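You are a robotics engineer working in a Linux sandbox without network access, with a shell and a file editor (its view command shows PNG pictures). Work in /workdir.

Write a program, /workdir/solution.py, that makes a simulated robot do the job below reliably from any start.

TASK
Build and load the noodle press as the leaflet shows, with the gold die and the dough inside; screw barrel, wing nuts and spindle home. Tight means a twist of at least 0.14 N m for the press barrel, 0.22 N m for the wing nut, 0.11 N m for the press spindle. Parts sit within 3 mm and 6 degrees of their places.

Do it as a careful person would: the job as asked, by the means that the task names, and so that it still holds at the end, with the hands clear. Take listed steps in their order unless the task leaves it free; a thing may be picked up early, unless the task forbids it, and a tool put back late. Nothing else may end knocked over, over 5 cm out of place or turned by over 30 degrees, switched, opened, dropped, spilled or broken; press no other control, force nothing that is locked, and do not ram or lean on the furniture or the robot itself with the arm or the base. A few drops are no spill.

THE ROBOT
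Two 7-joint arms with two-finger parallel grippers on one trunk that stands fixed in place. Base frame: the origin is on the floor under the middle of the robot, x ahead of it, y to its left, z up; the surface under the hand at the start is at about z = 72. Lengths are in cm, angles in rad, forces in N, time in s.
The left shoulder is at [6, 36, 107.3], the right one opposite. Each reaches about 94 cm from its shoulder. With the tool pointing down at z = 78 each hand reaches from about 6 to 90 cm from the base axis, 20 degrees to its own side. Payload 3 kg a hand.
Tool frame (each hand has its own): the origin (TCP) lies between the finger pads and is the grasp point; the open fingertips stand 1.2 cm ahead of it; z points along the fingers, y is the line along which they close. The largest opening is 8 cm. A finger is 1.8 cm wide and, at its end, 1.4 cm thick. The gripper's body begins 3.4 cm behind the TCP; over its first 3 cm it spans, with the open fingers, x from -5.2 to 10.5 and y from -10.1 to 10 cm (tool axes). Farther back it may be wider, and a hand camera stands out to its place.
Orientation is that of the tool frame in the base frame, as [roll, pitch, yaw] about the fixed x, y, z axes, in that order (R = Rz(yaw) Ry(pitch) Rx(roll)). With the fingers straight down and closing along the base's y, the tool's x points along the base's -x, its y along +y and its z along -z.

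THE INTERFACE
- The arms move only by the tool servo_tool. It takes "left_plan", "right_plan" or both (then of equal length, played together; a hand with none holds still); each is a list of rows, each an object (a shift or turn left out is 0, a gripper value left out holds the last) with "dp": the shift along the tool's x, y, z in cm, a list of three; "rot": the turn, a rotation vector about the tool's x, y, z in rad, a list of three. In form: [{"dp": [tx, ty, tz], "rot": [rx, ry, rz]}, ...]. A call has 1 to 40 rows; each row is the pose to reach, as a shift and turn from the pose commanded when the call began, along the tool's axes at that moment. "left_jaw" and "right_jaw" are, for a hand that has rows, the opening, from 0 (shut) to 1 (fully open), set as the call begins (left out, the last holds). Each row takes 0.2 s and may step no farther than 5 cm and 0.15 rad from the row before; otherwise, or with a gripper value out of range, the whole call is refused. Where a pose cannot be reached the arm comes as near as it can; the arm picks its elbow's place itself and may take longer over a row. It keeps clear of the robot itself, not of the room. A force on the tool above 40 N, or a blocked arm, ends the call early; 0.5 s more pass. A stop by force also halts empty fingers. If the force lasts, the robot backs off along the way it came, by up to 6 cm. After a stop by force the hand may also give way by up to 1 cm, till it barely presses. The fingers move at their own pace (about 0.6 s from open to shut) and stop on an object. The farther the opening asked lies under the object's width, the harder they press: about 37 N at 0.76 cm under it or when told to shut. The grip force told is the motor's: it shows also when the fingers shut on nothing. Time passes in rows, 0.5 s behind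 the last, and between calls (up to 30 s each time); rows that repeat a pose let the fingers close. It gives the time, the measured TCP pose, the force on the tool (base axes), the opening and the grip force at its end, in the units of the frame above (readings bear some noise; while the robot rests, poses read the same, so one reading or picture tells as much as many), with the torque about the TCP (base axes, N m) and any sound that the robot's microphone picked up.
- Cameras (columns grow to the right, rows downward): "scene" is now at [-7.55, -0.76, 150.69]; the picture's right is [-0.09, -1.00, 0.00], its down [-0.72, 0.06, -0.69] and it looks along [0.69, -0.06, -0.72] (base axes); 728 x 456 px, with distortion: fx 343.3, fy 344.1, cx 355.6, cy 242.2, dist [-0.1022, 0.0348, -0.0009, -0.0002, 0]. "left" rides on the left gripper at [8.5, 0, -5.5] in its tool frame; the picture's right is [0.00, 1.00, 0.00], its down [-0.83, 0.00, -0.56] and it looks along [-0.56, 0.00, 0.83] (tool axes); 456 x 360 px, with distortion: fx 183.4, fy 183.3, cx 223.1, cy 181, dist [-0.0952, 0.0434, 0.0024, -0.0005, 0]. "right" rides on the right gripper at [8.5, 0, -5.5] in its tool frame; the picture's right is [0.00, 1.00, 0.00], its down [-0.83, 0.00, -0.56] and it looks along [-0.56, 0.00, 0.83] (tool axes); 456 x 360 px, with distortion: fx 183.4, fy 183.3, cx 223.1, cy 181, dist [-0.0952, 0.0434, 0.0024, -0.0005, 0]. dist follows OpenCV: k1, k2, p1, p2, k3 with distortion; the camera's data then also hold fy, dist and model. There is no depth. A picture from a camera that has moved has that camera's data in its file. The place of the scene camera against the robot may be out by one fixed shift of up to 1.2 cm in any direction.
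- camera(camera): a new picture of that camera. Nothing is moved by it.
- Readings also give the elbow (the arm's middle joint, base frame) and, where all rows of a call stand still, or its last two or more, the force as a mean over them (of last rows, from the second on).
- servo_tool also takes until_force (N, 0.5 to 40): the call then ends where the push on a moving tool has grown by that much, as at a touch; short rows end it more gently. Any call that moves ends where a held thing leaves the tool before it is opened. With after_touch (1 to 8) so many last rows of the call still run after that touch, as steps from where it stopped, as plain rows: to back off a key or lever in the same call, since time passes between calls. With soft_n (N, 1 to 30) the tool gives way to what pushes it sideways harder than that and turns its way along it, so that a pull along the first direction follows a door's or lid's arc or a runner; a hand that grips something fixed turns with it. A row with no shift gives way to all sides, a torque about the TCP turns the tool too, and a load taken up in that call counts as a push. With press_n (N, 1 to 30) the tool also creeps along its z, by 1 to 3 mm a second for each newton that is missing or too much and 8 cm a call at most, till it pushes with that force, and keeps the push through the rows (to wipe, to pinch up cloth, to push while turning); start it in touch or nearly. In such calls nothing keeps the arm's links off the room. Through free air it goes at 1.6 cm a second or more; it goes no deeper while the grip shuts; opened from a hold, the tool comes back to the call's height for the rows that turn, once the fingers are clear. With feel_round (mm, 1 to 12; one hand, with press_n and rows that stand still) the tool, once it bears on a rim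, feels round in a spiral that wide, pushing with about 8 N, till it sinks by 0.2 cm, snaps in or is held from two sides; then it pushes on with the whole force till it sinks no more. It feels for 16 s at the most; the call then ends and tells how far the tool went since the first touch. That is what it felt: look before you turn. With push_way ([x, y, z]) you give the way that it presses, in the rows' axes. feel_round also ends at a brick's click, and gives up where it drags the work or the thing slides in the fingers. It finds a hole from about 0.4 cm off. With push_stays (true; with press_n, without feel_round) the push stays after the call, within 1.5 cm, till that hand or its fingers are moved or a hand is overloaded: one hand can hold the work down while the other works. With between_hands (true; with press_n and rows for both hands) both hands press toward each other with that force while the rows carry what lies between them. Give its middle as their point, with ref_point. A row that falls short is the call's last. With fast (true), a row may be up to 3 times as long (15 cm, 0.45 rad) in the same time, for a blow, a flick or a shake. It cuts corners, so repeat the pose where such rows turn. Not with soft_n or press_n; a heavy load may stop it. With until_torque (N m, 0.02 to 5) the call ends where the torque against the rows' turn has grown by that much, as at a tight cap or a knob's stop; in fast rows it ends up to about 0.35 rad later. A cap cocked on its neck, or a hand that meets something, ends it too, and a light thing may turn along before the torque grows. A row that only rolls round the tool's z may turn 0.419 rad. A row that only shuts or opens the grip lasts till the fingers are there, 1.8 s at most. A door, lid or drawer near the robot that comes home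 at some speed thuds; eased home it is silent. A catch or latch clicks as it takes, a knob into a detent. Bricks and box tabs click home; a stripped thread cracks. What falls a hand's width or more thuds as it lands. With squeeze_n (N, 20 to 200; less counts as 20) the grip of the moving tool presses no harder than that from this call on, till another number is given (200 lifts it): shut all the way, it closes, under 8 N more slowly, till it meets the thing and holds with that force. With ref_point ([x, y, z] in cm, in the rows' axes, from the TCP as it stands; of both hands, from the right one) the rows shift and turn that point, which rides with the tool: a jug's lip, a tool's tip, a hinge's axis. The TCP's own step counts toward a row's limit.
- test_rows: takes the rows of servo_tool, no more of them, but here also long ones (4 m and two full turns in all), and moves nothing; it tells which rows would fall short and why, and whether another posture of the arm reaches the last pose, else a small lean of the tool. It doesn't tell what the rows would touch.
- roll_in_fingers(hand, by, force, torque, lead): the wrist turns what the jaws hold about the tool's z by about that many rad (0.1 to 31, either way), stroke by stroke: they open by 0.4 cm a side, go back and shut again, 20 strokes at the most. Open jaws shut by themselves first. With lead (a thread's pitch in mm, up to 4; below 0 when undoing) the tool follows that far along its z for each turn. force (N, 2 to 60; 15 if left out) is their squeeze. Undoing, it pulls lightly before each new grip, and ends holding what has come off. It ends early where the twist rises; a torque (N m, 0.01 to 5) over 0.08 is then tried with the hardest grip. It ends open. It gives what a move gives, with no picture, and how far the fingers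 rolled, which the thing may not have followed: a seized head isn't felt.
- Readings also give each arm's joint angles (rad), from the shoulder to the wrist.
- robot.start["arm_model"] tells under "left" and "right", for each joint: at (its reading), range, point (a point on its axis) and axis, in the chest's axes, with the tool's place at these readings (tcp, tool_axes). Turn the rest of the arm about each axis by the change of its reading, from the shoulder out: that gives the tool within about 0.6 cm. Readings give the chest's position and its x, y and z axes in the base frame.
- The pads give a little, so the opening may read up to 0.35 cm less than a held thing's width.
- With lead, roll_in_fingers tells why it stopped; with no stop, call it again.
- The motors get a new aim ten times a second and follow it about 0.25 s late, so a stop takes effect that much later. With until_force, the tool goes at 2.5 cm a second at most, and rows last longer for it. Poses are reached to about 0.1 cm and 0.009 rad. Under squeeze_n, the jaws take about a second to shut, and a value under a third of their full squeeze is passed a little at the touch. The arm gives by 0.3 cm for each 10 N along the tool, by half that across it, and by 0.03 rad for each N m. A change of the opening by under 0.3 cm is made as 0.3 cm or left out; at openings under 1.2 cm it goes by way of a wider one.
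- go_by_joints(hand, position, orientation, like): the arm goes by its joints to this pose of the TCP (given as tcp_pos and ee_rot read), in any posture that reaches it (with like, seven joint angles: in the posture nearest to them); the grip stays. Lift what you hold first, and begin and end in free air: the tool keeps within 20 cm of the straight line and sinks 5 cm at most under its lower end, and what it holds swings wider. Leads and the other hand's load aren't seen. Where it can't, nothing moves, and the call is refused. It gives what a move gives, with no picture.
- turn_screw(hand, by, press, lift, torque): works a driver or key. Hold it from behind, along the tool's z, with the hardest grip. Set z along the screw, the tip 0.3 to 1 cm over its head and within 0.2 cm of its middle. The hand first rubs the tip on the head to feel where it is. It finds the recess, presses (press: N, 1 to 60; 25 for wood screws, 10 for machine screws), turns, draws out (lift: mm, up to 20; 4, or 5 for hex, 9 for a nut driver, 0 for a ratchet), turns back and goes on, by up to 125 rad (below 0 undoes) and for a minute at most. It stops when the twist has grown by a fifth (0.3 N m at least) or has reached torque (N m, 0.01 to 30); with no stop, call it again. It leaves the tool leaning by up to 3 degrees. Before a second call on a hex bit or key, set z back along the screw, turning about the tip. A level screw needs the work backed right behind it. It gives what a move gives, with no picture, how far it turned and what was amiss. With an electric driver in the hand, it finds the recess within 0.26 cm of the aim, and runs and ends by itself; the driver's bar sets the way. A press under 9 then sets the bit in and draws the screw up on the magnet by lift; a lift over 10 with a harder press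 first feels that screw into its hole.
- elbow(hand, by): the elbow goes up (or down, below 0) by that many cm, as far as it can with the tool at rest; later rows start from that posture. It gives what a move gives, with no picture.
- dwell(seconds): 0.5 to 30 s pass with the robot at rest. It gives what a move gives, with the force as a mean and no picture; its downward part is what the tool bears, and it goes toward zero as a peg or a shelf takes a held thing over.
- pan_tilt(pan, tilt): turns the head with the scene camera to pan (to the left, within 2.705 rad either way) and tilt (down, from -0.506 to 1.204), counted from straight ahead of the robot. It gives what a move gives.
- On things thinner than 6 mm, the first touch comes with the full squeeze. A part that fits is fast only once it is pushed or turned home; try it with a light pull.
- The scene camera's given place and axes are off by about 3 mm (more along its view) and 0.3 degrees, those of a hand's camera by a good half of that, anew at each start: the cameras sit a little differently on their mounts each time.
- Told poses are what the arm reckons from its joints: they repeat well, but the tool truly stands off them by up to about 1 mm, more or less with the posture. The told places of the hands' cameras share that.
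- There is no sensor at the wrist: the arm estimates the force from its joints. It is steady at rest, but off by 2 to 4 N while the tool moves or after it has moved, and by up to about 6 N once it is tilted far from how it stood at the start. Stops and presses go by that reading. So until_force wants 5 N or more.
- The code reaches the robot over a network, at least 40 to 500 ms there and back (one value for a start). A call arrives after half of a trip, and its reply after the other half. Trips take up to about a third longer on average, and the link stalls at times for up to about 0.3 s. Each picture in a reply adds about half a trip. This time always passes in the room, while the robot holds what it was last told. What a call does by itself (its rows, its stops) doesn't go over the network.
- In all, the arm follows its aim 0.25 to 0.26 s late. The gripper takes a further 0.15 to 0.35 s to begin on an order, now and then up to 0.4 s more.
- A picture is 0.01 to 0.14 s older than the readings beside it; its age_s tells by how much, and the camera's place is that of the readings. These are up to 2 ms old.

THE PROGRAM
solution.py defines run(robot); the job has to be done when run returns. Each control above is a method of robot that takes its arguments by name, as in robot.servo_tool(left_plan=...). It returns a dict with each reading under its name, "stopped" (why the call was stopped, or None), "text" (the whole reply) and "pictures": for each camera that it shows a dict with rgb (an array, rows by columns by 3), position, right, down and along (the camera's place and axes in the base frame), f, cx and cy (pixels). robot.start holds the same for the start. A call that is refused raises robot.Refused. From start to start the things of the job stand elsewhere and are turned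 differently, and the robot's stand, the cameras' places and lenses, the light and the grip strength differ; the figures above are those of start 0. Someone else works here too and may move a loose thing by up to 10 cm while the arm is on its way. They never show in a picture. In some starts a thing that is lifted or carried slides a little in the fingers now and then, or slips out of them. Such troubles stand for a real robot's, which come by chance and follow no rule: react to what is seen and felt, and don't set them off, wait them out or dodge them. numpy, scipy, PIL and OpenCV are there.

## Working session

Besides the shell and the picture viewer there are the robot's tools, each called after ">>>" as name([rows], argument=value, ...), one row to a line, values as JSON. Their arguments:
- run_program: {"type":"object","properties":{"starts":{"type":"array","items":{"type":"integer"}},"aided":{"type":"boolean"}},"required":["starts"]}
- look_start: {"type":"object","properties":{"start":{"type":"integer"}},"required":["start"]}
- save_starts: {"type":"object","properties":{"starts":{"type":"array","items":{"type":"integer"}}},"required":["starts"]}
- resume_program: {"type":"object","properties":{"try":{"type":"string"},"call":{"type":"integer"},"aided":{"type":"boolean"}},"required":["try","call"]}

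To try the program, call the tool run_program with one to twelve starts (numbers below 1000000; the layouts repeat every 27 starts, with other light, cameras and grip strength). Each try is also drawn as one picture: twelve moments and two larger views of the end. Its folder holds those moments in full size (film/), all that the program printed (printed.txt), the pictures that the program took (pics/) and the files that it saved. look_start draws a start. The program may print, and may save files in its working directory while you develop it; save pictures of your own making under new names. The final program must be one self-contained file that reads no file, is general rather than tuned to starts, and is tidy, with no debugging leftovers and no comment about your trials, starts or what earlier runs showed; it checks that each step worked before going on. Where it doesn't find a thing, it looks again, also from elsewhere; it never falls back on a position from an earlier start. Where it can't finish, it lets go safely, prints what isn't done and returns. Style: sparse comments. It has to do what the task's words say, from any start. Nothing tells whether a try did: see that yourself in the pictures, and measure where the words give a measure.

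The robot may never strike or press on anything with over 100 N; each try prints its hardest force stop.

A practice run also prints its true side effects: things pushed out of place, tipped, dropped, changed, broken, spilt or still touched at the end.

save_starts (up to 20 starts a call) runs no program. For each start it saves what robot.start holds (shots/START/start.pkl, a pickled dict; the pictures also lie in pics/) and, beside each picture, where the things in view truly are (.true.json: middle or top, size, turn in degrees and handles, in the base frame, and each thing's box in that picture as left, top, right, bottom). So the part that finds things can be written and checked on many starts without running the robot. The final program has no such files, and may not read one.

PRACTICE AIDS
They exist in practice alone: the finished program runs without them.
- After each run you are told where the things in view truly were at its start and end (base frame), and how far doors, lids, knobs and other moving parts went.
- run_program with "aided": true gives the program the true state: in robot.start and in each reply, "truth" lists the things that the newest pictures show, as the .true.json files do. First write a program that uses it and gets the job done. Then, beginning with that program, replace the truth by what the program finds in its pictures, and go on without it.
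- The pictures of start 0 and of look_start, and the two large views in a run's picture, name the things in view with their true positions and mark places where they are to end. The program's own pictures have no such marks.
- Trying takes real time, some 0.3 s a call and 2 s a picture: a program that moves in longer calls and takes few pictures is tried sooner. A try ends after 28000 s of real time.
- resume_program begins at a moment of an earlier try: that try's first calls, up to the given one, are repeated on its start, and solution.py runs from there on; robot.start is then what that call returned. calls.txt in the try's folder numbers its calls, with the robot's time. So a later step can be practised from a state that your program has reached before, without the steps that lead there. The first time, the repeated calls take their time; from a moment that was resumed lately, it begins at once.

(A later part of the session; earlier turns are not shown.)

View /workdir/tmp/v.png

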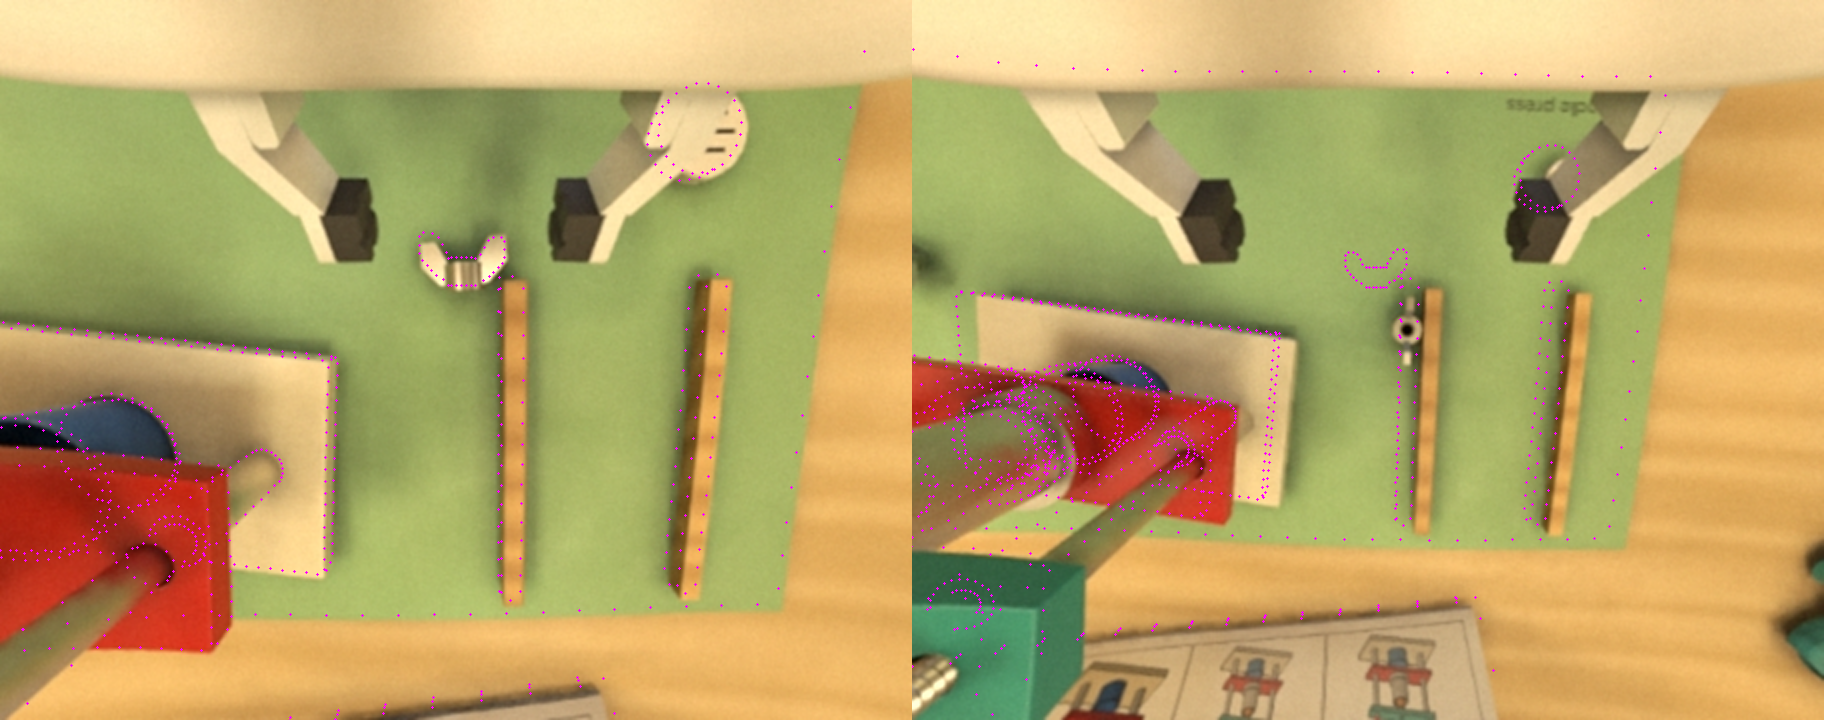

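```bash
cd /workdir; F='grep -v -E "out of reach| elbow | stroke | more | (again|survey) [^n]"'; cat runs/039_start19/log.txt | eval $F | cut -c1-180 | sed -n '1,45p'; echo ......; sed -n '/== yoke/,$p' runs/039_start19/log.txt | eval $F | cut -c1-180 | sed -n 1,110p
```

```text
  19 #18 v7 survey nut 0.62 [89.89 12.49 72.67] t91 ERR [ 0.09  0.09 -0.13] t90 y-149
  19 #18 v7 survey nut 0.57 [ 86.77 -11.69  73.25] t94 ERR [ 0.07 -0.09 -0.15] t90 y91
  52 #20 v8 stand stand 0.65 [77.62 -2.93 72.65] t0 y-90.1 ERR [0.12 0.07] t0 y-90 235.36
  63 #26 v8 shift stand 1.28 [-1.1, -5.2, -4.7] [ 0.14 -0.3   0.41] [-2.04  0.91  0.  ]
  72 #33 v10 stand stand 0.35 [76.35 -2.47 72.59] t0 y-96.3 ERR [0.05 0.33] t0 y-96 741.27
  78 #36 v11 look nut 0.76 [ 86.58 -11.29  73.42] t90 ERR [-0.12  0.01  0.02] t90 y91
  81 #38 v12 look nut 0.80 [ 86.59 -11.29  73.42] t90 ERR [-0.11  0.01  0.02] t90 y91
  81 #38 v12 both nut 0.78 [ 86.59 -11.29  73.42] t90 ERR [-0.11  0.01  0.02] t90 y91
  81 #38 v12 move nut 21.56 [ 86.59 -11.29  73.42] t90 right hold((0, 0, 0.75), 3.7, 'tip up') [ 68.88 -32.53  74.2 ]
  90 #41 v12 grip nut 3.70 21.60 [ 0.04 -0.02  0.04]
   > stop: stopped in row 3 (right hand): the held thing left the tool; the commanded pose is now the measured one
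!! preparation: the nut slipped in the fingers
  95 #45 v13 lost nut 0.48 [ 87.55 -11.72  73.65] t0 ERR [-0.55 -0.02  0.65] t153 y91 [np.float64(0.47625802778507376)]
 104 #51 v15 closely nut 0.41 [ 87.57 -11.71  73.77] t1 ERR [-0.53 -0.01  0.77] t153 y91
 127 #68 v23 again nut 0.62 [89.87 12.46 72.63] t92 ERR [ 0.07  0.06 -0.17] t90 y-149
 127 #68 v23 survey nut 0.47 [86.84 23.54 73.3 ] t123 ERR [-2.96 11.14  0.5 ] t90 y-149
 170 #73 v25 closely nut 0.50 [ 88.18 -11.76  73.15] t149 ERR [ 0.08 -0.06  0.15] t153 y91
!! preparation: there is no way to take the nut
!! preparation: there is no way to take the nut
 199 #92 v33 again nut 0.62 [89.89 12.47 72.63] t91 ERR [ 0.09  0.07 -0.17] t90 y-149
 199 #92 v33 again nut 0.43 [ 88.04 -11.34  73.01] t143 ERR [-0.06  0.36  0.01] t153 y91
 199 #92 v33 survey nut 0.47 [86.83 23.34 73.3 ] t123 ERR [-2.97 10.94  0.5 ] t90 y-149
 241 #97 v35 closely nut 0.50 [ 88.18 -11.64  73.16] t148 ERR [0.08 0.06 0.16] t153 y91
 256 #102 v37 closely nut 0.12 [88.89 11.95 72.82] t90 ERR [-0.91 -0.45  0.02] t90 y-149
 264 #107 v39 closely nut 0.16 [84.32 22.4  73.42] t90 ERR [-5.48 10.    0.62] t90 y-149
 279 #112 v41 closely nut 0.27 [ 87.93 -10.7   73.64] t103 ERR [-0.17  1.    0.64] t153 y91
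 295 #117 v43 closely nut 0.00 [87.06  1.39 73.3 ] t123 ERR [ -2.74 -11.01   0.5 ] t90 y-149
 308 #123 v45 closely nut 0.13 [88.04 10.42 73.08] t126 ERR [-1.76 -1.98  0.28] t90 y-149
== cup at call 123
 320 #126 v46 look cup 0.91 [ 81.7  -23.55  74.4 ] t0 ERR [-0.1  -0.05  0.  ] t0
 323 #128 v47 look cup 0.87 [ 81.78 -23.56  74.4 ] t0 ERR [-0.02 -0.06  0.  ] t0
 323 #128 v47 both cup 0.89 [ 81.75 -23.56  74.4 ] t0 ERR [-0.05 -0.06  0.  ] t0
 323 #128 v47 move cup 0.75 [ 81.75 -23.56  74.4 ] t0 right hold((0, 0, 0), 5.5, 'seat') False
 332 #131 v47 grip cup 5.62 22.00 [-0.01 -0.03 -0.06]
 338 #134 v48 held cup 0.55 [76.37 -2.47 78.02] t0 ERR [-0.03  0.03  0.12] t0 143.59 [ 0.07 -0.03 -0.13] 0.94
 338 #134 v48 stand stand 0.73 [76.27 -2.88 72.73] t0 y-96.3 ERR [-0.03 -0.08] t0 y-96 266.03
 340 #136 v49 held cup 0.55 [76.28 -2.89 77.84] t0 ERR [-0.02  0.01  0.14] t0 143.76 [-0.01  0.03  0.01] 0.94
 340 #136 v49 stand stand 0.73 [76.29 -2.88 72.74] t0 y-96.3 ERR [-0.01 -0.08] t0 y-96 261.65
 345 #140 v49 lower cup 0.12 [76.33 -2.86 75.52] t0 [0.5, -0.8, 1.1]
 348 #143 v50 stand stand 0.78 [76.29 -2.87 72.76] t0 y-96.3 ERR [-0.01 -0.07] t0 y-96 324.77
 348 #143 v50 seated cup 0.90 [76.3  -2.86 75.52] t1 ERR [-0.    0.04  0.12] t0 [0.01 0.01 0.12]
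== bridge at call 143
 357 #146 v51 look bridge 0.99 [81.95 18.6  74.59] t0 y-90.0 ERR [-0.05  0.1  -0.01] t0 y-90
 360 #148 v52 look bridge 0.97 [81.97 18.58 74.6 ] t0 y-90.0 ERR [-0.03  0.08 -0.  ] t0 y-90
 360 #148 v52 both bridge 0.98 [81.96 18.59 74.6 ] t0 y-90.0 ERR [-0.04  0.09 -0.  ] t0 y-90
......
== yoke at call 276
 604 #279 v73 look yoke 1.01 [72.99 18.61 74.36] t0 y-90.0 ERR [-0.01  0.11 -0.04] t0 y-90
 608 #281 v74 look yoke 0.97 [72.99 18.56 74.36] t0 y-90.0 ERR [-0.01  0.06 -0.04] t0 y-90
 608 #281 v74 both yoke 0.99 [72.99 18.57 74.37] t0 y-90.0 ERR [-0.01  0.07 -0.03] t0 y-90
 608 #281 v74 move yoke 2.50 [72.99 18.57 74.37] t0 y-90.0 left hold((-2.5, 0, 0), 3.0, 'seat') False
 616 #284 v74 grip yoke 2.98 22.00 [-0.01 -0.02  0.12]
   > stop: stopped in row 7 (left hand): the held thing left the tool; the commanded pose is now the measured one
   > ['heard: thud']
!! yoke: the yoke slipped in the fingers
 622 #289 v75 lost yoke 1.02 [72.82 18.55 74.17] t0 y-90.0 ERR [-0.08  0.15 -0.23] t0 y-90 [np.float64(1.016964660589924), np.float64(0.9148069200822836), np.float64(0.912720360827
== yoke at call 289
 625 #291 v76 look yoke 1.02 [72.85 18.5  74.33] t0 y-90.1 ERR [-0.05  0.1  -0.07] t0 y-90
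 628 #293 v77 look yoke 0.99 [72.88 18.51 74.37] t0 y-90.1 ERR [-0.02  0.11 -0.03] t0 y-90
 628 #293 v77 both yoke 1.00 [72.86 18.51 74.37] t0 y-90.0 ERR [-0.04  0.11 -0.03] t0 y-90
 628 #293 v77 move yoke 2.50 [72.86 18.51 74.37] t0 y-90.0 left hold((-2.5, 0, 0), 3.0, 'seat') False
 637 #296 v77 grip yoke 2.98 22.00 [-0.04 -0.03 -0.01]
 642 #299 v78 held yoke 0.84 [76.23 -2.8  93.63] t0 y-102.4 ERR [0.03 0.   0.03] t0 y-102 92.59 [-0.08 -0.03  0.02] 1.01
 642 #299 v78 stand stand 0.88 [76.15 -2.64 72.64] t0 y-102.5 ERR [-0.05  0.16] t0 y78 85.57
 647 #303 v78 lower yoke 2.54 [76.12 -2.71 91.34] t0 y-102.3 [-0.4, -2.0, -1.4]
 670 #304 v78 felt yoke -0.11 [76.06 -2.81 88.7 ] t0 y-102.8 [-0.08 -0.18 -0.11] [4.0, -5.6, 5.7]
 671 #305 v78 lower yoke -0.11 [76.06 -2.8  88.7 ] t0 y-102.8 [2.9, -7.8, 8.2]
 674 #308 v79 stand stand 0.83 [76.16 -2.64 72.64] t0 y-102.5 ERR [-0.04  0.16] t0 y78 131.99
 674 #308 v79 seated yoke 0.96 [76.1  -2.76 88.74] t0 y-102.3 ERR [-0.    0.04 -0.06] t0 y-102 [-0.06 -0.12 -0.06]
== nut at call 308
 683 #311 v80 look nut 0.73 [89.83 12.43 72.95] t87 ERR [0.03 0.03 0.15] t90 y-149
 685 #313 v81 look nut 0.74 [89.81 12.39 73.15] t88 ERR [ 0.01 -0.01  0.35] t90 y-149
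 685 #313 v81 both nut 0.74 [89.84 12.37 73.1 ] t94 ERR [ 0.04 -0.03  0.3 ] t90 y-149
 685 #313 v81 move nut 22.08 [89.84 12.37 73.1 ] t94 left hold((0, 0, 0.75), 3.7, 'tip up') [78.41 19.48 74.5 ]
 694 #316 v81 grip nut 3.72 22.00 [-0.04  0.05  0.04]
 705 #323 v82 look nut 0.88 [78.93 18.61 73.42] t90 ERR [0.03 0.01 0.02] t90 y-165
 707 #325 v83 look nut 0.92 [78.95 18.61 73.42] t90 ERR [0.05 0.01 0.02] t90 y-165
 707 #325 v83 both nut 0.90 [78.95 18.61 73.42] t90 ERR [0.05 0.01 0.02] t90 y-165
 707 #325 v83 move nut 17.30 [78.95 18.61 73.42] t90 left hold((0, 0, 0.75), 3.7, 'tip up') [63.79  1.22 74.76]
 716 #328 v83 grip nut 3.67 22.20 [ 0.06  0.05 -0.05]
   > stop: stopped in row 13 (left hand): the held thing left the tool; the commanded pose is now the measured one
!! nut: the nut slipped in the fingers
 724 #333 v84 lost nut 0.72 [74.61  8.71 73.68] t79 ERR [-0.09  0.01  0.08] t77 y18 [np.float64(0.7241616975423387)]
== nut at call 333
 731 #336 v85 look nut 0.76 [74.73  8.77 73.65] t77 ERR [0.03 0.07 0.05] t77 y18
 733 #338 v86 look nut 0.32 [75.55  9.45 73.65] t0 ERR [0.85 0.75 0.05] t77 y18
 733 #338 v86 wide nut 0.60 [83.84  4.15 74.57] t21 ERR [ 9.14 -4.55  0.97] t77 y18
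!! nut: there is no way to take the nut
== nut at call 339
!! nut: there is no way to take the nut
 760 #357 v94 again nut 0.40 [87.11  3.7  73.3 ] t123 ERR [12.41 -5.   -0.3 ] t77 y18
 760 #357 v94 survey nut 0.73 [74.7   8.74 73.56] t77 ERR [-0.    0.04 -0.04] t77 y18
 760 #357 v94 survey nut 0.41 [ 87.82 -11.76  73.65] t0 ERR [-0.28 -0.06  0.65] t153 y91
 791 #362 v96 closely nut 0.38 [ 87.6  -11.65  73.75] t6 ERR [-0.5   0.05  0.75] t153 y91
 805 #368 v98 closely nut 0.08 [87.04  5.8  73.3 ] t123 ERR [12.34 -2.9  -0.3 ] t77 y18
 812 #372 v100 closely nut 0.03 [84.9  23.99 73.42] t90 ERR [10.2  15.29 -0.18] t77 y18
 818 #376 v102 closely nut 0.02 [86.   14.42 73.42] t90 ERR [11.3   5.72 -0.18] t77 y18
 831 #381 v104 closely nut 0.45 [ 87.55 -11.7   73.65] t0 ERR [-0.55  0.    0.65] t153 y91
 843 #386 v106 closely nut 0.00 [87.1   1.62 73.27] t127 ERR [-1.   13.32  0.27] t153 y91
== nut at call 386
 850 #388 v107 look nut 0.79 [74.71  8.79 73.65] t77 ERR [0.01 0.09 0.05] t77 y18
 853 #390 v108 look nut 0.33 [75.51  9.44 73.65] t0 ERR [0.81 0.74 0.05] t77 y18
 853 #390 v108 wide nut 0.33 [75.51  9.44 73.65] t0 ERR [0.81 0.74 0.05] t77 y18
 853 #390 v108 both nut 0.81 [74.68  8.86 73.77] t77 ERR [-0.02  0.16  0.17] t77 y18
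 853 #390 v108 move nut 28.51 [74.68  8.86 73.77] t77 left hold((0, 0, 0.75), 3.7, 'tip up') [61.17  5.2  75.31]
 864 #393 v108 grip nut 0.98 22.30 [0.   0.05 0.09]
!! nut: the fingers did not close on the nut as planned
== nut at call 395
 873 #397 v109 look nut 0.88 [76.08  9.19 73.62] t84 ERR [-0.12 -0.01  0.12] t83 y40
 875 #399 v110 look nut 0.89 [76.13  9.21 73.6 ] t84 ERR [-0.07  0.01  0.1 ] t83 y40
 875 #399 v110 both nut 0.89 [76.12  9.19 73.62] t83 ERR [-0.08 -0.01  0.12] t83 y40
 875 #399 v110 move nut 18.32 [76.12  9.19 73.62] t83 left hold((0, 0, -0.25), 1.56, '') [62.26  6.94 74.11]
 885 #402 v110 grip nut 1.48 21.60 [ 0.01 -0.02  0.04]
 903 #409 v111 look nut 0.89 [61.26  7.35 73.42] t90 ERR [0.06 0.15 0.02] t90 y-13
 905 #411 v112 look nut 0.95 [61.29  7.31 73.42] t90 ERR [0.09 0.11 0.02] t90 y-13
 905 #411 v112 both nut 0.92 [61.28  7.31 73.42] t90 ERR [0.08 0.11 0.02] t90 y-13
 920 #416 v113 look nut 0.81 [61.15  7.17 73.42] t90 ERR [-0.05 -0.03  0.02] t90 y-13
 923 #418 v114 look nut 0.85 [61.16  7.18 73.42] t90 ERR [-0.04 -0.02  0.02] t90 y-13
 923 #418 v114 both nut 0.83 [61.16  7.18 73.42] t90 ERR [-0.04 -0.02  0.02] t90 y-13
 923 #418 v114 move nut 14.54 [61.16  7.18 73.42] t90 right hold((0, 0, 0.75), 3.7, 'tip up') [61.17  7.22 74.76]
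 932 #422 v114 grip nut 3.60 21.90 [-0.01 -0.04  0.06]
 953 #431 v115 look nut 0.77 [61.34  7.24 73.65] t0 ERR [-0.06  0.04  0.05] t0 y61
 956 #433 v116 look nut 0.70 [61.38  7.24 73.65] t0 ERR [-0.02  0.04  0.05] t0 y61
 956 #433 v116 both nut 0.73 [61.37  7.24 73.65] t0 ERR [-0.03  0.04  0.05] t0 y61
 956 #433 v116 move nut 0.00 [61.37  7.24 73.65] t0 left hold((0, 0, 0), 3.8, 'seat') False
 964 #436 v116 grip nut 3.74 21.60 [ 0.03 -0.04 -0.  ]
 971 #440 v117 held nut 0.67 [77.71  4.18 94.08] t1 ERR [ 0.01 -0.02  0.08] t0 y161 37.21 [ 0.08  0.02 -0.06] 0.78
 971 #440 v117 stand stand 0.73 [76.42 -2.92 72.68] t0 y-103.6 ERR [ 0.02 -0.02] t0 y76 83.22
 974 #443 v118 held nut 0.70 [78.06  3.83 93.96] t1 ERR [-0.04 -0.07  0.16] t1 y159 37.38 [ 0.01 -0.02 -0.07] 0.78
 974 #443 v118 stand stand 0.81 [76.38 -2.87 72.6 ] t0 y-103.9 ERR [-0.02  0.03] t0 y76 49.72
 978 #445 v118 lower nut 0.92 [78.07  3.85 91.37] t0 [-1.3, -3.3, 3.4]
 982 #446 v118 sweep nut 1.43 -3.87
   > stop: stopped in row 11 (left hand): the torque grew by the amount asked; the commanded pose is now the measured one
1070 #481 v119 stand stand 0.72 [76.45 -2.76 72.62] t0 y-103.6 ERR [0.05 0.14] t0 y76 136.11
1070 #481 v119 seated nut 0.60 [78.16  3.95 90.53] t0 ERR [0.06 0.05 0.13] t0 y29 [ 0.06 -0.09  0.08]
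== nut at call 481
1094 #500 v127 survey nut 0.41 [ 87.92 -11.78  73.65] t0 ERR [-0.18 -0.08  0.65] t153 y91
1108 #504 v129 closely nut 0.38 [ 87.58 -11.66  73.81] t4 ERR [-0.52  0.04  0.81] t153 y91
1123 #510 v131 closely nut 0.08 [87.03  4.24 73.3 ] t123 ERR [-1.07 15.94  0.3 ] t153 y91
1131 #514 v133 closely nut 0.04 [86.58 14.54 73.42] t90 ERR [  8.48  10.64 -16.98] t0 y29
1144 #519 v135 closely nut 0.08 [ 86.43 -27.94  74.1 ] t101 ERR [ -1.67 -16.24   1.1 ] t153 y91
1157 #524 v137 closely nut 0.10 [85.57 14.15 73.42] t90 ERR [  7.47  10.25 -16.98] t0 y29
1164 #528 v139 closely nut 0.00
!! nut: the nut was not found
== nut at call 529
1185 #546 v147 survey nut 0.46 [ 88.25 -12.16  73.  ] t137 ERR [ 0.15 -0.46 -0.  ] t153 y91
1203 #550 v149 closely nut 0.39 [ 87.58 -11.64  73.75] t11 ERR [-0.52  0.06  0.75] t153 y91
1217 #556 v151 closely nut 0.07 [87.05  5.16 73.3 ] t123 ERR [-1.05 16.86  0.3 ] t153 y91
1227 #561 v153 closely nut -0.00 [87.08  3.24 73.23] t127 ERR [-1.02 14.94  0.23] t153 y91
1233 #565 v155 closely nut 0.02 [88.11  6.61 73.3 ] t123 ERR [ 0.01 18.31  0.3 ] t153 y91
1246 #570 v157 closely nut 0.48 [ 87.67 -11.62  73.92] t12 ERR [-0.43  0.08  0.92] t153 y91
1253 #574 v159 closely nut 0.07 [87.7  -7.93 73.3 ] t123 ERR [-0.4   3.77  0.3 ] t153 y91
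!! nut: the nut was not found
== nut at call 575
1278 #593 v167 survey nut 0.44 [ 88.18 -12.24  73.09] t127 ERR [ 0.08 -0.54  0.09] t153 y91
1304 #600 v169 closely nut 0.39 [ 87.64 -11.65  73.85] t12 ERR [-0.46  0.05  0.85] t153 y91
```

```bash
cd /workdir; F='grep -v -E "out of reach| elbow | stroke | more | (again|survey) [^ny]"'; tail -60 runs/039_start8/log.txt | eval $F | cut -c1-200; echo; grep -E "dough" runs/039_start1/log.txt | cut -c1-170;  grep -E "dough" runs/039_start16/log.txt | tail -22 | cut -c1-170; grep -h pinch runs/039_start{8,4,10,17,33,11,2,19,21,25}/log.txt
```

```text
1745 #624 v158 look yoke 0.78 [86.04 17.66 72.46] t0 y-86.3 ERR [-0.06 -0.14 -0.14] t0 y94
1750 #627 v159 look yoke 0.89 [86.04 17.67 72.6 ] t0 y-86.4 ERR [-0.06 -0.13 -0.  ] t0 y94
1750 #627 v159 both yoke 0.85 [86.04 17.74 72.62] t0 y-86.4 ERR [-0.06 -0.06  0.02] t0 y94
1750 #627 v159 move yoke 26.78 [86.04 17.74 72.62] t0 y-86.4 left hold((-7, 0, 0), 3.0, '') [65.57 21.22 74.74]
1762 #630 v159 grip yoke 2.94 26.70 [0.01 0.   0.07]
   > stop: stopped in row 6 (left hand): the held thing left the tool; the commanded pose is now the measured one
!! yoke: the yoke slipped in the fingers
1769 #635 v160 lost yoke 0.12 [84.9  19.83 74.22] t0 y-107.6 ERR [-4.1  -1.97  1.62] t180 y101 [np.float64(0.11709499589814923), np.float64(-0.20830783093947838), np.float64(-0.20528740926497013)]
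1776 #639 v162 closely yoke 0.89 [88.94 21.7  72.6 ] t0 y-78.8 ERR [-0.06 -0.1  -0.  ] t180 y101
== yoke at call 639
1784 #641 v163 drag yoke 0.96 [88.97 21.73 72.58] t0 y-78.5 ERR [-0.03 -0.07 -0.02] t180 y101
1795 #643 v163 hook yoke -0.11 [-0.2, -0.1, 1.9]
   > stop: stopped in row 17 (left hand): the force on the tool passed its limit at 40 N (the readings are from after the stop); the commanded pose is now the measured one
1800 #644 v163 hooked yoke -0.41 [0.5, -1.7, 5.2]
1807 #649 v165 closely yoke 0.93 [85.81 23.05 72.57] t0 y-85.5 ERR [-0.09 -0.05 -0.03] t180 y95
1813 #651 v166 look yoke 0.88 [85.81 23.04 72.58] t0 y-85.3 ERR [-0.09 -0.06 -0.02] t180 y95
1816 #653 v167 look yoke 0.82 [85.82 23.   72.59] t0 y-85.3 ERR [-0.08 -0.1  -0.01] t180 y95
1816 #653 v167 both yoke 0.85 [85.82 23.02 72.59] t0 y-85.3 ERR [-0.08 -0.08 -0.01] t180 y95
1816 #653 v167 move yoke 18.44 [85.82 23.02 72.59] t0 y-85.3 left hold((-2.5, 0, 0), 3.0, 'seat') [65.57 16.22 74.75]
1827 #656 v167 grip yoke 2.94 27.20 [ 0.02 -0.07  0.05]
1846 #665 v168 look yoke 1.06 [64.93 14.04 73.05] t0 y-86.8 ERR [-0.17  0.04 -0.15] t180 y94
1849 #667 v169 look yoke 1.06 [64.94 14.03 73.1 ] t0 y-86.9 ERR [-0.16  0.03 -0.1 ] t180 y94
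1849 #667 v169 both yoke 1.06 [64.93 14.03 73.09] t0 y-86.9 ERR [-0.17  0.03 -0.11] t180 y94
1849 #667 v169 move yoke 0.13 [64.93 14.03 73.09] t0 y-86.9 right hold((0, 0, 0), 3.0, 'seat') False
1860 #670 v169 grip yoke 2.99 26.80 [-0.05 -0.05 -0.  ]
1865 #673 v170 held yoke 0.79 [76.56 -2.07 93.57] t0 y-102.8 ERR [-0.14  0.03 -0.13] t180 y78 94.07 [ 0.05  0.05 -0.03] 0.92
1865 #673 v170 stand stand 0.00 [76.63 -2.07 72.6 ] t0 y-102.4 ERR [1.93 0.43] t0 y82 0.00
1874 #677 v170 lower yoke -0.20 [76.63 -2.06 88.6 ] t1 y-102.5 [2.0, 0.3, -0.8]
1878 #680 v171 stand stand 0.25 [76.16 -1.88 72.58] t0 y-101.0 ERR [1.46 0.62] t0 y82 115.54
1878 #680 v171 seated yoke 0.06 [75.67 -2.17 88.72] t2 y-102.4 ERR [-8.93  1.83 15.52] t180 y63 [-0.49 -0.29 -0.08]
1884 #684 v173 stand stand 0.26 [75.62 -1.14 72.6 ] t0 y-99.5 ERR [0.92 1.36] t0 y82 176.93
1884 #684 v173 seated yoke -0.08 [76.33 -1.05 88.89] t1 y-102.8 ERR [-8.27  2.95 15.69] t180 y63 [0.71 0.09 0.09]
1884 #685 v174 lost yoke 0.43 [82.7  -5.29 75.16] t95 y-117.6 ERR [-1.9  -1.29  1.96] t180 y63 [np.float64(0.42807857871113864), np.float64(-0.004343672151871286), np.float64(-0.0030091730944347417)]
1893 #689 v176 closely yoke 0.00
1925 #710 v184 again nut 0.60 [69.37 -3.45 74.5 ] t123 ERR [2.67 9.65 1.1 ] t90 y-109
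1925 #710 v184 again nut 0.61 [ 73.64 -16.16  73.42] t90 ERR [-0.16  0.04  0.02] t90 y2
1925 #710 v184 survey yoke 0.63 [84.77 -3.96 72.88] t2 y-116.9 ERR [ 0.17  0.04 -0.32] t180 y63
!! yoke: the yoke is not in its place
1966 #728 v192 again nut 0.60 [69.72 -3.62 74.5 ] t123 ERR [3.02 9.48 1.1 ] t90 y-109
1966 #728 v192 again nut 0.61 [ 73.6  -16.16  73.42] t90 ERR [-0.2   0.04  0.02] t90 y2
1966 #728 v192 again yoke 0.60 [84.72 -3.95 72.9 ] t0 y-116.9 ERR [ 0.12  0.05 -0.3 ] t180 y63
== yoke at call 728
!! yoke: there is no way to take the yoke
== yoke at call 729
!! yoke: there is no way to take the yoke
!! Not done: yoke, nut, nut, spindle

  18 #18 v7 survey dough 0.78 [ 56.05 -14.29  73.6 ] t0 ERR [-0.05  0.11  0.  ] t0
== dough at call 187
 372 #189 v33 look dough 0.69 [ 56.14 -14.27  73.6 ] t0 ERR [0.04 0.13 0.  ] t0
 374 #191 v34 look dough 0.50 [ 56.15 -14.3   73.6 ] t0 ERR [0.05 0.1  0.  ] t0
 374 #191 v34 both dough 0.59 [ 56.15 -14.29  73.6 ] t0 ERR [0.05 0.11 0.  ] t0
 374 #191 v34 move dough 0.00 [ 56.15 -14.29  73.6 ] t0 right hold((0, 0, 0), 2.78, 'seat') False
 385 #197 v34 pinch dough 2.82 2.80 1.40 1.00 1.00
 385 #197 v34 grip dough 2.80 1.00 [ 0.01 -0.03 -0.08]
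 386 #199 v35 held dough 0.53 [ 56.22 -14.39  78.05] t8 ERR [ 0.12 -0.09 -0.15] t0 46.04 [-0.15 -0.02  0.12] 0.16
!! dough: the dough slipped out of the fingers
 386 #200 v36 held dough 0.58 [ 56.28 -14.43  78.01] t6 ERR [ 0.18 -0.13 -0.19] t0 40.32 [-0.07  0.01  0.04] 0.17
 390 #203 v37 lost dough 0.72 [ 56.12 -14.25  73.6 ] t0 ERR [0.02 0.05 0.  ] t0 [np.float64(0.7205956079137125)]
== dough at call 203
 391 #205 v38 look dough 0.71 [ 56.15 -14.23  73.6 ] t0 ERR [0.05 0.07 0.  ] t0
 393 #207 v39 look dough 0.46 [ 56.14 -14.25  73.6 ] t0 ERR [0.04 0.05 0.  ] t0
 393 #207 v39 both dough 0.58 [ 56.14 -14.24  73.6 ] t0 ERR [0.04 0.06 0.  ] t0
 393 #207 v39 move dough 0.00 [ 56.14 -14.24  73.6 ] t0 right hold((0, 0, 0), 2.78, 'seat') False
 404 #213 v39 pinch dough 2.82 2.92 2.10 0.00 0.00
 409 #217 v39 pinch dough 2.81 2.76 1.40 1.20 1.60
 409 #217 v39 grip dough 2.76 1.60 [0.03 0.03 0.06]
 410 #219 v40 held dough 0.58 [ 56.24 -14.33  78.01] t9 ERR [ 0.04 -0.03 -0.09] t0 40.36 [-0.11  0.    0.07] 0.20
!! dough: the dough slipped out of the fingers
 410 #220 v41 held dough 0.61 [ 56.25 -14.34  78.01] t10 ERR [ 0.05 -0.04 -0.09] t0 41.46 [-0.02  0.01  0.01] 0.22
 414 #223 v42 lost dough 0.72 [ 56.21 -14.18  73.6 ] t0 ERR [0.01 0.12 0.  ] t0 [np.float64(0.7216247048812922)]
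== dough at call 223
 415 #225 v43 look dough 0.69 [ 56.21 -14.19  73.6 ] t0 ERR [0.01 0.11 0.  ] t0
 417 #227 v44 look dough 0.50 [ 56.21 -14.18  73.6 ] t0 ERR [0.01 0.12 0.  ] t0
 417 #227 v44 both dough 0.59 [ 56.21 -14.18  73.6 ] t0 ERR [0.01 0.12 0.  ] t0
 417 #227 v44 move dough 0.00 [ 56.21 -14.18  73.6 ] t0 right hold((0, 0, 0), 2.78, 'seat') False
 428 #233 v44 pinch dough 2.82 2.80 3.00 1.80 3.00
 428 #233 v44 grip dough 2.80 3.00 [ 0.03 -0.04  0.08]
 429 #235 v45 held dough 0.58 [ 56.36 -14.37  77.95] t4 ERR [ 0.16 -0.07 -0.05] t0 40.85 [-0.19  0.02  0.05] 0.28
!! dough: the dough slipped out of the fingers
 429 #236 v46 held dough 0.60 [ 56.38 -14.37  77.93] t5 ERR [ 0.18 -0.07 -0.07] t0 40.54 [-0.02  0.01  0.02] 0.31
 451 #257 v54 again dough 0.95 [ 61.62 -13.17  74.2 ] t0 ERR [-0.08  0.03  0.  ] t0
== dough at call 257
 478 #260 v55 look dough 0.92 [ 61.68 -13.06  74.2 ] t0 ERR [-0.02  0.14  0.  ] t0
 480 #262 v56 look dough 0.84 [ 61.77 -13.08  74.2 ] t0 ERR [0.07 0.12 0.  ] t0
 480 #262 v56 both dough 0.87 [ 61.74 -13.07  74.2 ] t0 ERR [0.04 0.13 0.  ] t0
 480 #262 v56 move dough 0.00 [ 61.74 -13.07  74.2 ] t0 right hold((0, 0, 0), 2.78, 'seat') False
 490 #268 v56 pinch dough 2.82 3.00 0.00 0.00 0.10
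 495 #272 v56 pinch dough 2.81 2.80 1.60 0.60 0.30
 499 #276 v56 pinch dough 2.80 2.84 0.80 0.50 1.30
 499 #276 v56 grip dough 2.84 1.30 [0.02 0.03 0.04]
 501 #278 v57 held dough 0.65 [ 61.74 -13.25  78.59] t4 ERR [ 0.04 -0.15 -0.01] t0 41.26 [-0.13  0.03  0.03] 0.60
 503 #280 v58 held dough 0.65 [76.98 -6.27 89.56] t0 ERR [ 0.08 -0.07 -0.04] t5 43.30 [ 0.01 -0.01  0.11] 0.39
 507 #283 v58 lower dough 3.72 [76.94 -6.28 86.52] t0 [-0.6, 1.5, -0.4]
 510 #286 v59 bore dough 0.10 7
 475 #236 v36 held dough 0.37 [ 69.21 -18.98  78.66] t1 ERR [ 0.31  0.22 -0.04] t1 37.63 [-0.04 -0.02  0.03] 0.24
!! dough: the dough slipped out of the fingers
 475 #237 v37 held dough 0.40 [ 69.13 -19.03  78.66] t10 ERR [ 0.23  0.17 -0.04] t1 38.80 [0.09 0.   0.01] 0.28
 479 #240 v38 lost dough 0.87 [ 69.01 -19.12  74.2 ] t0 ERR [0.11 0.08 0.  ] t0 [np.float64(0.868467105823998), np.float64(0.7867710822626964), np.float64(0.7821844098107
== dough at call 240
 482 #242 v39 look dough 0.99 [ 69.02 -19.1   74.2 ] t0 ERR [0.12 0.1  0.  ] t0
 484 #244 v40 look dough 0.81 [ 69.02 -19.05  74.2 ] t0 ERR [0.12 0.15 0.  ] t0
 484 #244 v40 both dough 0.90 [ 69.02 -19.07  74.2 ] t0 ERR [0.12 0.13 0.  ] t0
 484 #244 v40 move dough 2.27 [ 69.02 -19.07  74.2 ] t0 right hold((0, 0, 0), 2.78, 'seat') False
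 495 #250 v40 pinch dough 2.82 2.81 0.00 0.00 0.00
 500 #254 v40 pinch dough 2.81 2.77 0.10 0.10 0.00
 506 #258 v40 pinch dough 2.80 2.77 0.00 0.10 0.00
 512 #262 v40 pinch dough 2.78 2.81 0.20 0.00 0.00
 518 #266 v40 pinch dough 2.75 2.70 0.10 0.90 0.20
 525 #270 v40 pinch dough 2.69 2.70 0.10 0.10 0.00
 531 #274 v40 pinch dough 2.63 2.62 0.50 0.50 0.80
 531 #274 v40 grip dough 2.62 0.80 [-0.18  0.26 -0.03]
 532 #276 v41 held dough 0.49 [ 69.15 -19.02  78.53] t9 ERR [ 0.15  0.18 -0.07] t1 39.43 [-0.11 -0.01  0.17] 0.38
 536 #278 v42 held dough 0.52 [77.17 -9.45 89.52] t0 ERR [ 0.07  0.25 -0.08] t10 35.69 [-0.08 -0.01 -0.  ] 0.33
 538 #280 v43 held dough 0.53 [77.49 -9.57 89.61] t1 ERR [ 0.09  0.23 -0.09] t10 37.88 [-0.    0.03  0.06] 0.34
 544 #284 v43 lower dough 3.80 [77.57 -9.53 86.6 ] t0 [1.2, 0.1, 2.0]
 547 #287 v44 bore dough 0.06 11
 435 #190 v39 pinch dough 2.82 2.83 1.30 0.70 1.00
 506 #254 v49 pinch dough 2.82 2.86 1.20 0.90 0.50
 538 #183 v46 pinch dough 2.82 2.80 0.00 0.10 0.00
 543 #187 v46 pinch dough 2.81 2.80 0.00 0.10 0.10
 548 #191 v46 pinch dough 2.80 2.80 0.00 0.00 0.00
 553 #195 v46 pinch dough 2.78 2.82 0.70 0.20 0.20
 558 #199 v46 pinch dough 2.75 2.76 0.50 0.50 0.90
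 384 #191 v36 pinch dough 2.82 2.97 0.10 0.10 0.10
 389 #195 v36 pinch dough 2.81 2.83 1.30 2.00 1.60
 471 #240 v53 pinch dough 2.82 2.66 2.40 2.20 1.20
 300 #143 v28 pinch dough 2.82 2.66 1.70 1.60 1.10
 408 #184 v32 pinch dough 2.82 2.78 0.10 0.10 0.00
 413 #188 v32 pinch dough 2.81 2.78 0.00 0.00 0.10
 419 #192 v32 pinch dough 2.80 2.78 0.10 0.00 0.10
 425 #196 v32 pinch dough 2.78 2.78 0.00 0.10 0.00
 430 #200 v32 pinch dough 2.75 2.78 0.00 0.20 0.10
 436 #204 v32 pinch dough 2.69 2.68 0.80 0.60 0.80
 372 #192 v42 pinch dough 2.82 2.64 1.50 1.70 1.60
 394 #208 v45 pinch dough 2.82 2.83 1.00 0.80 0.80
 551 #246 v64 pinch dough 2.82 2.80 1.20 0.40 0.60
 556 #250 v64 pinch dough 2.81 2.83 0.40 0.70 1.00
 540 #242 v46 pinch dough 2.82 2.66 1.10 2.00 1.30
 337 #177 v26 pinch dough 2.82 2.66 2.20 1.70 1.90
 367 #195 v29 pinch dough 2.82 2.81 1.40 0.80 0.50
```

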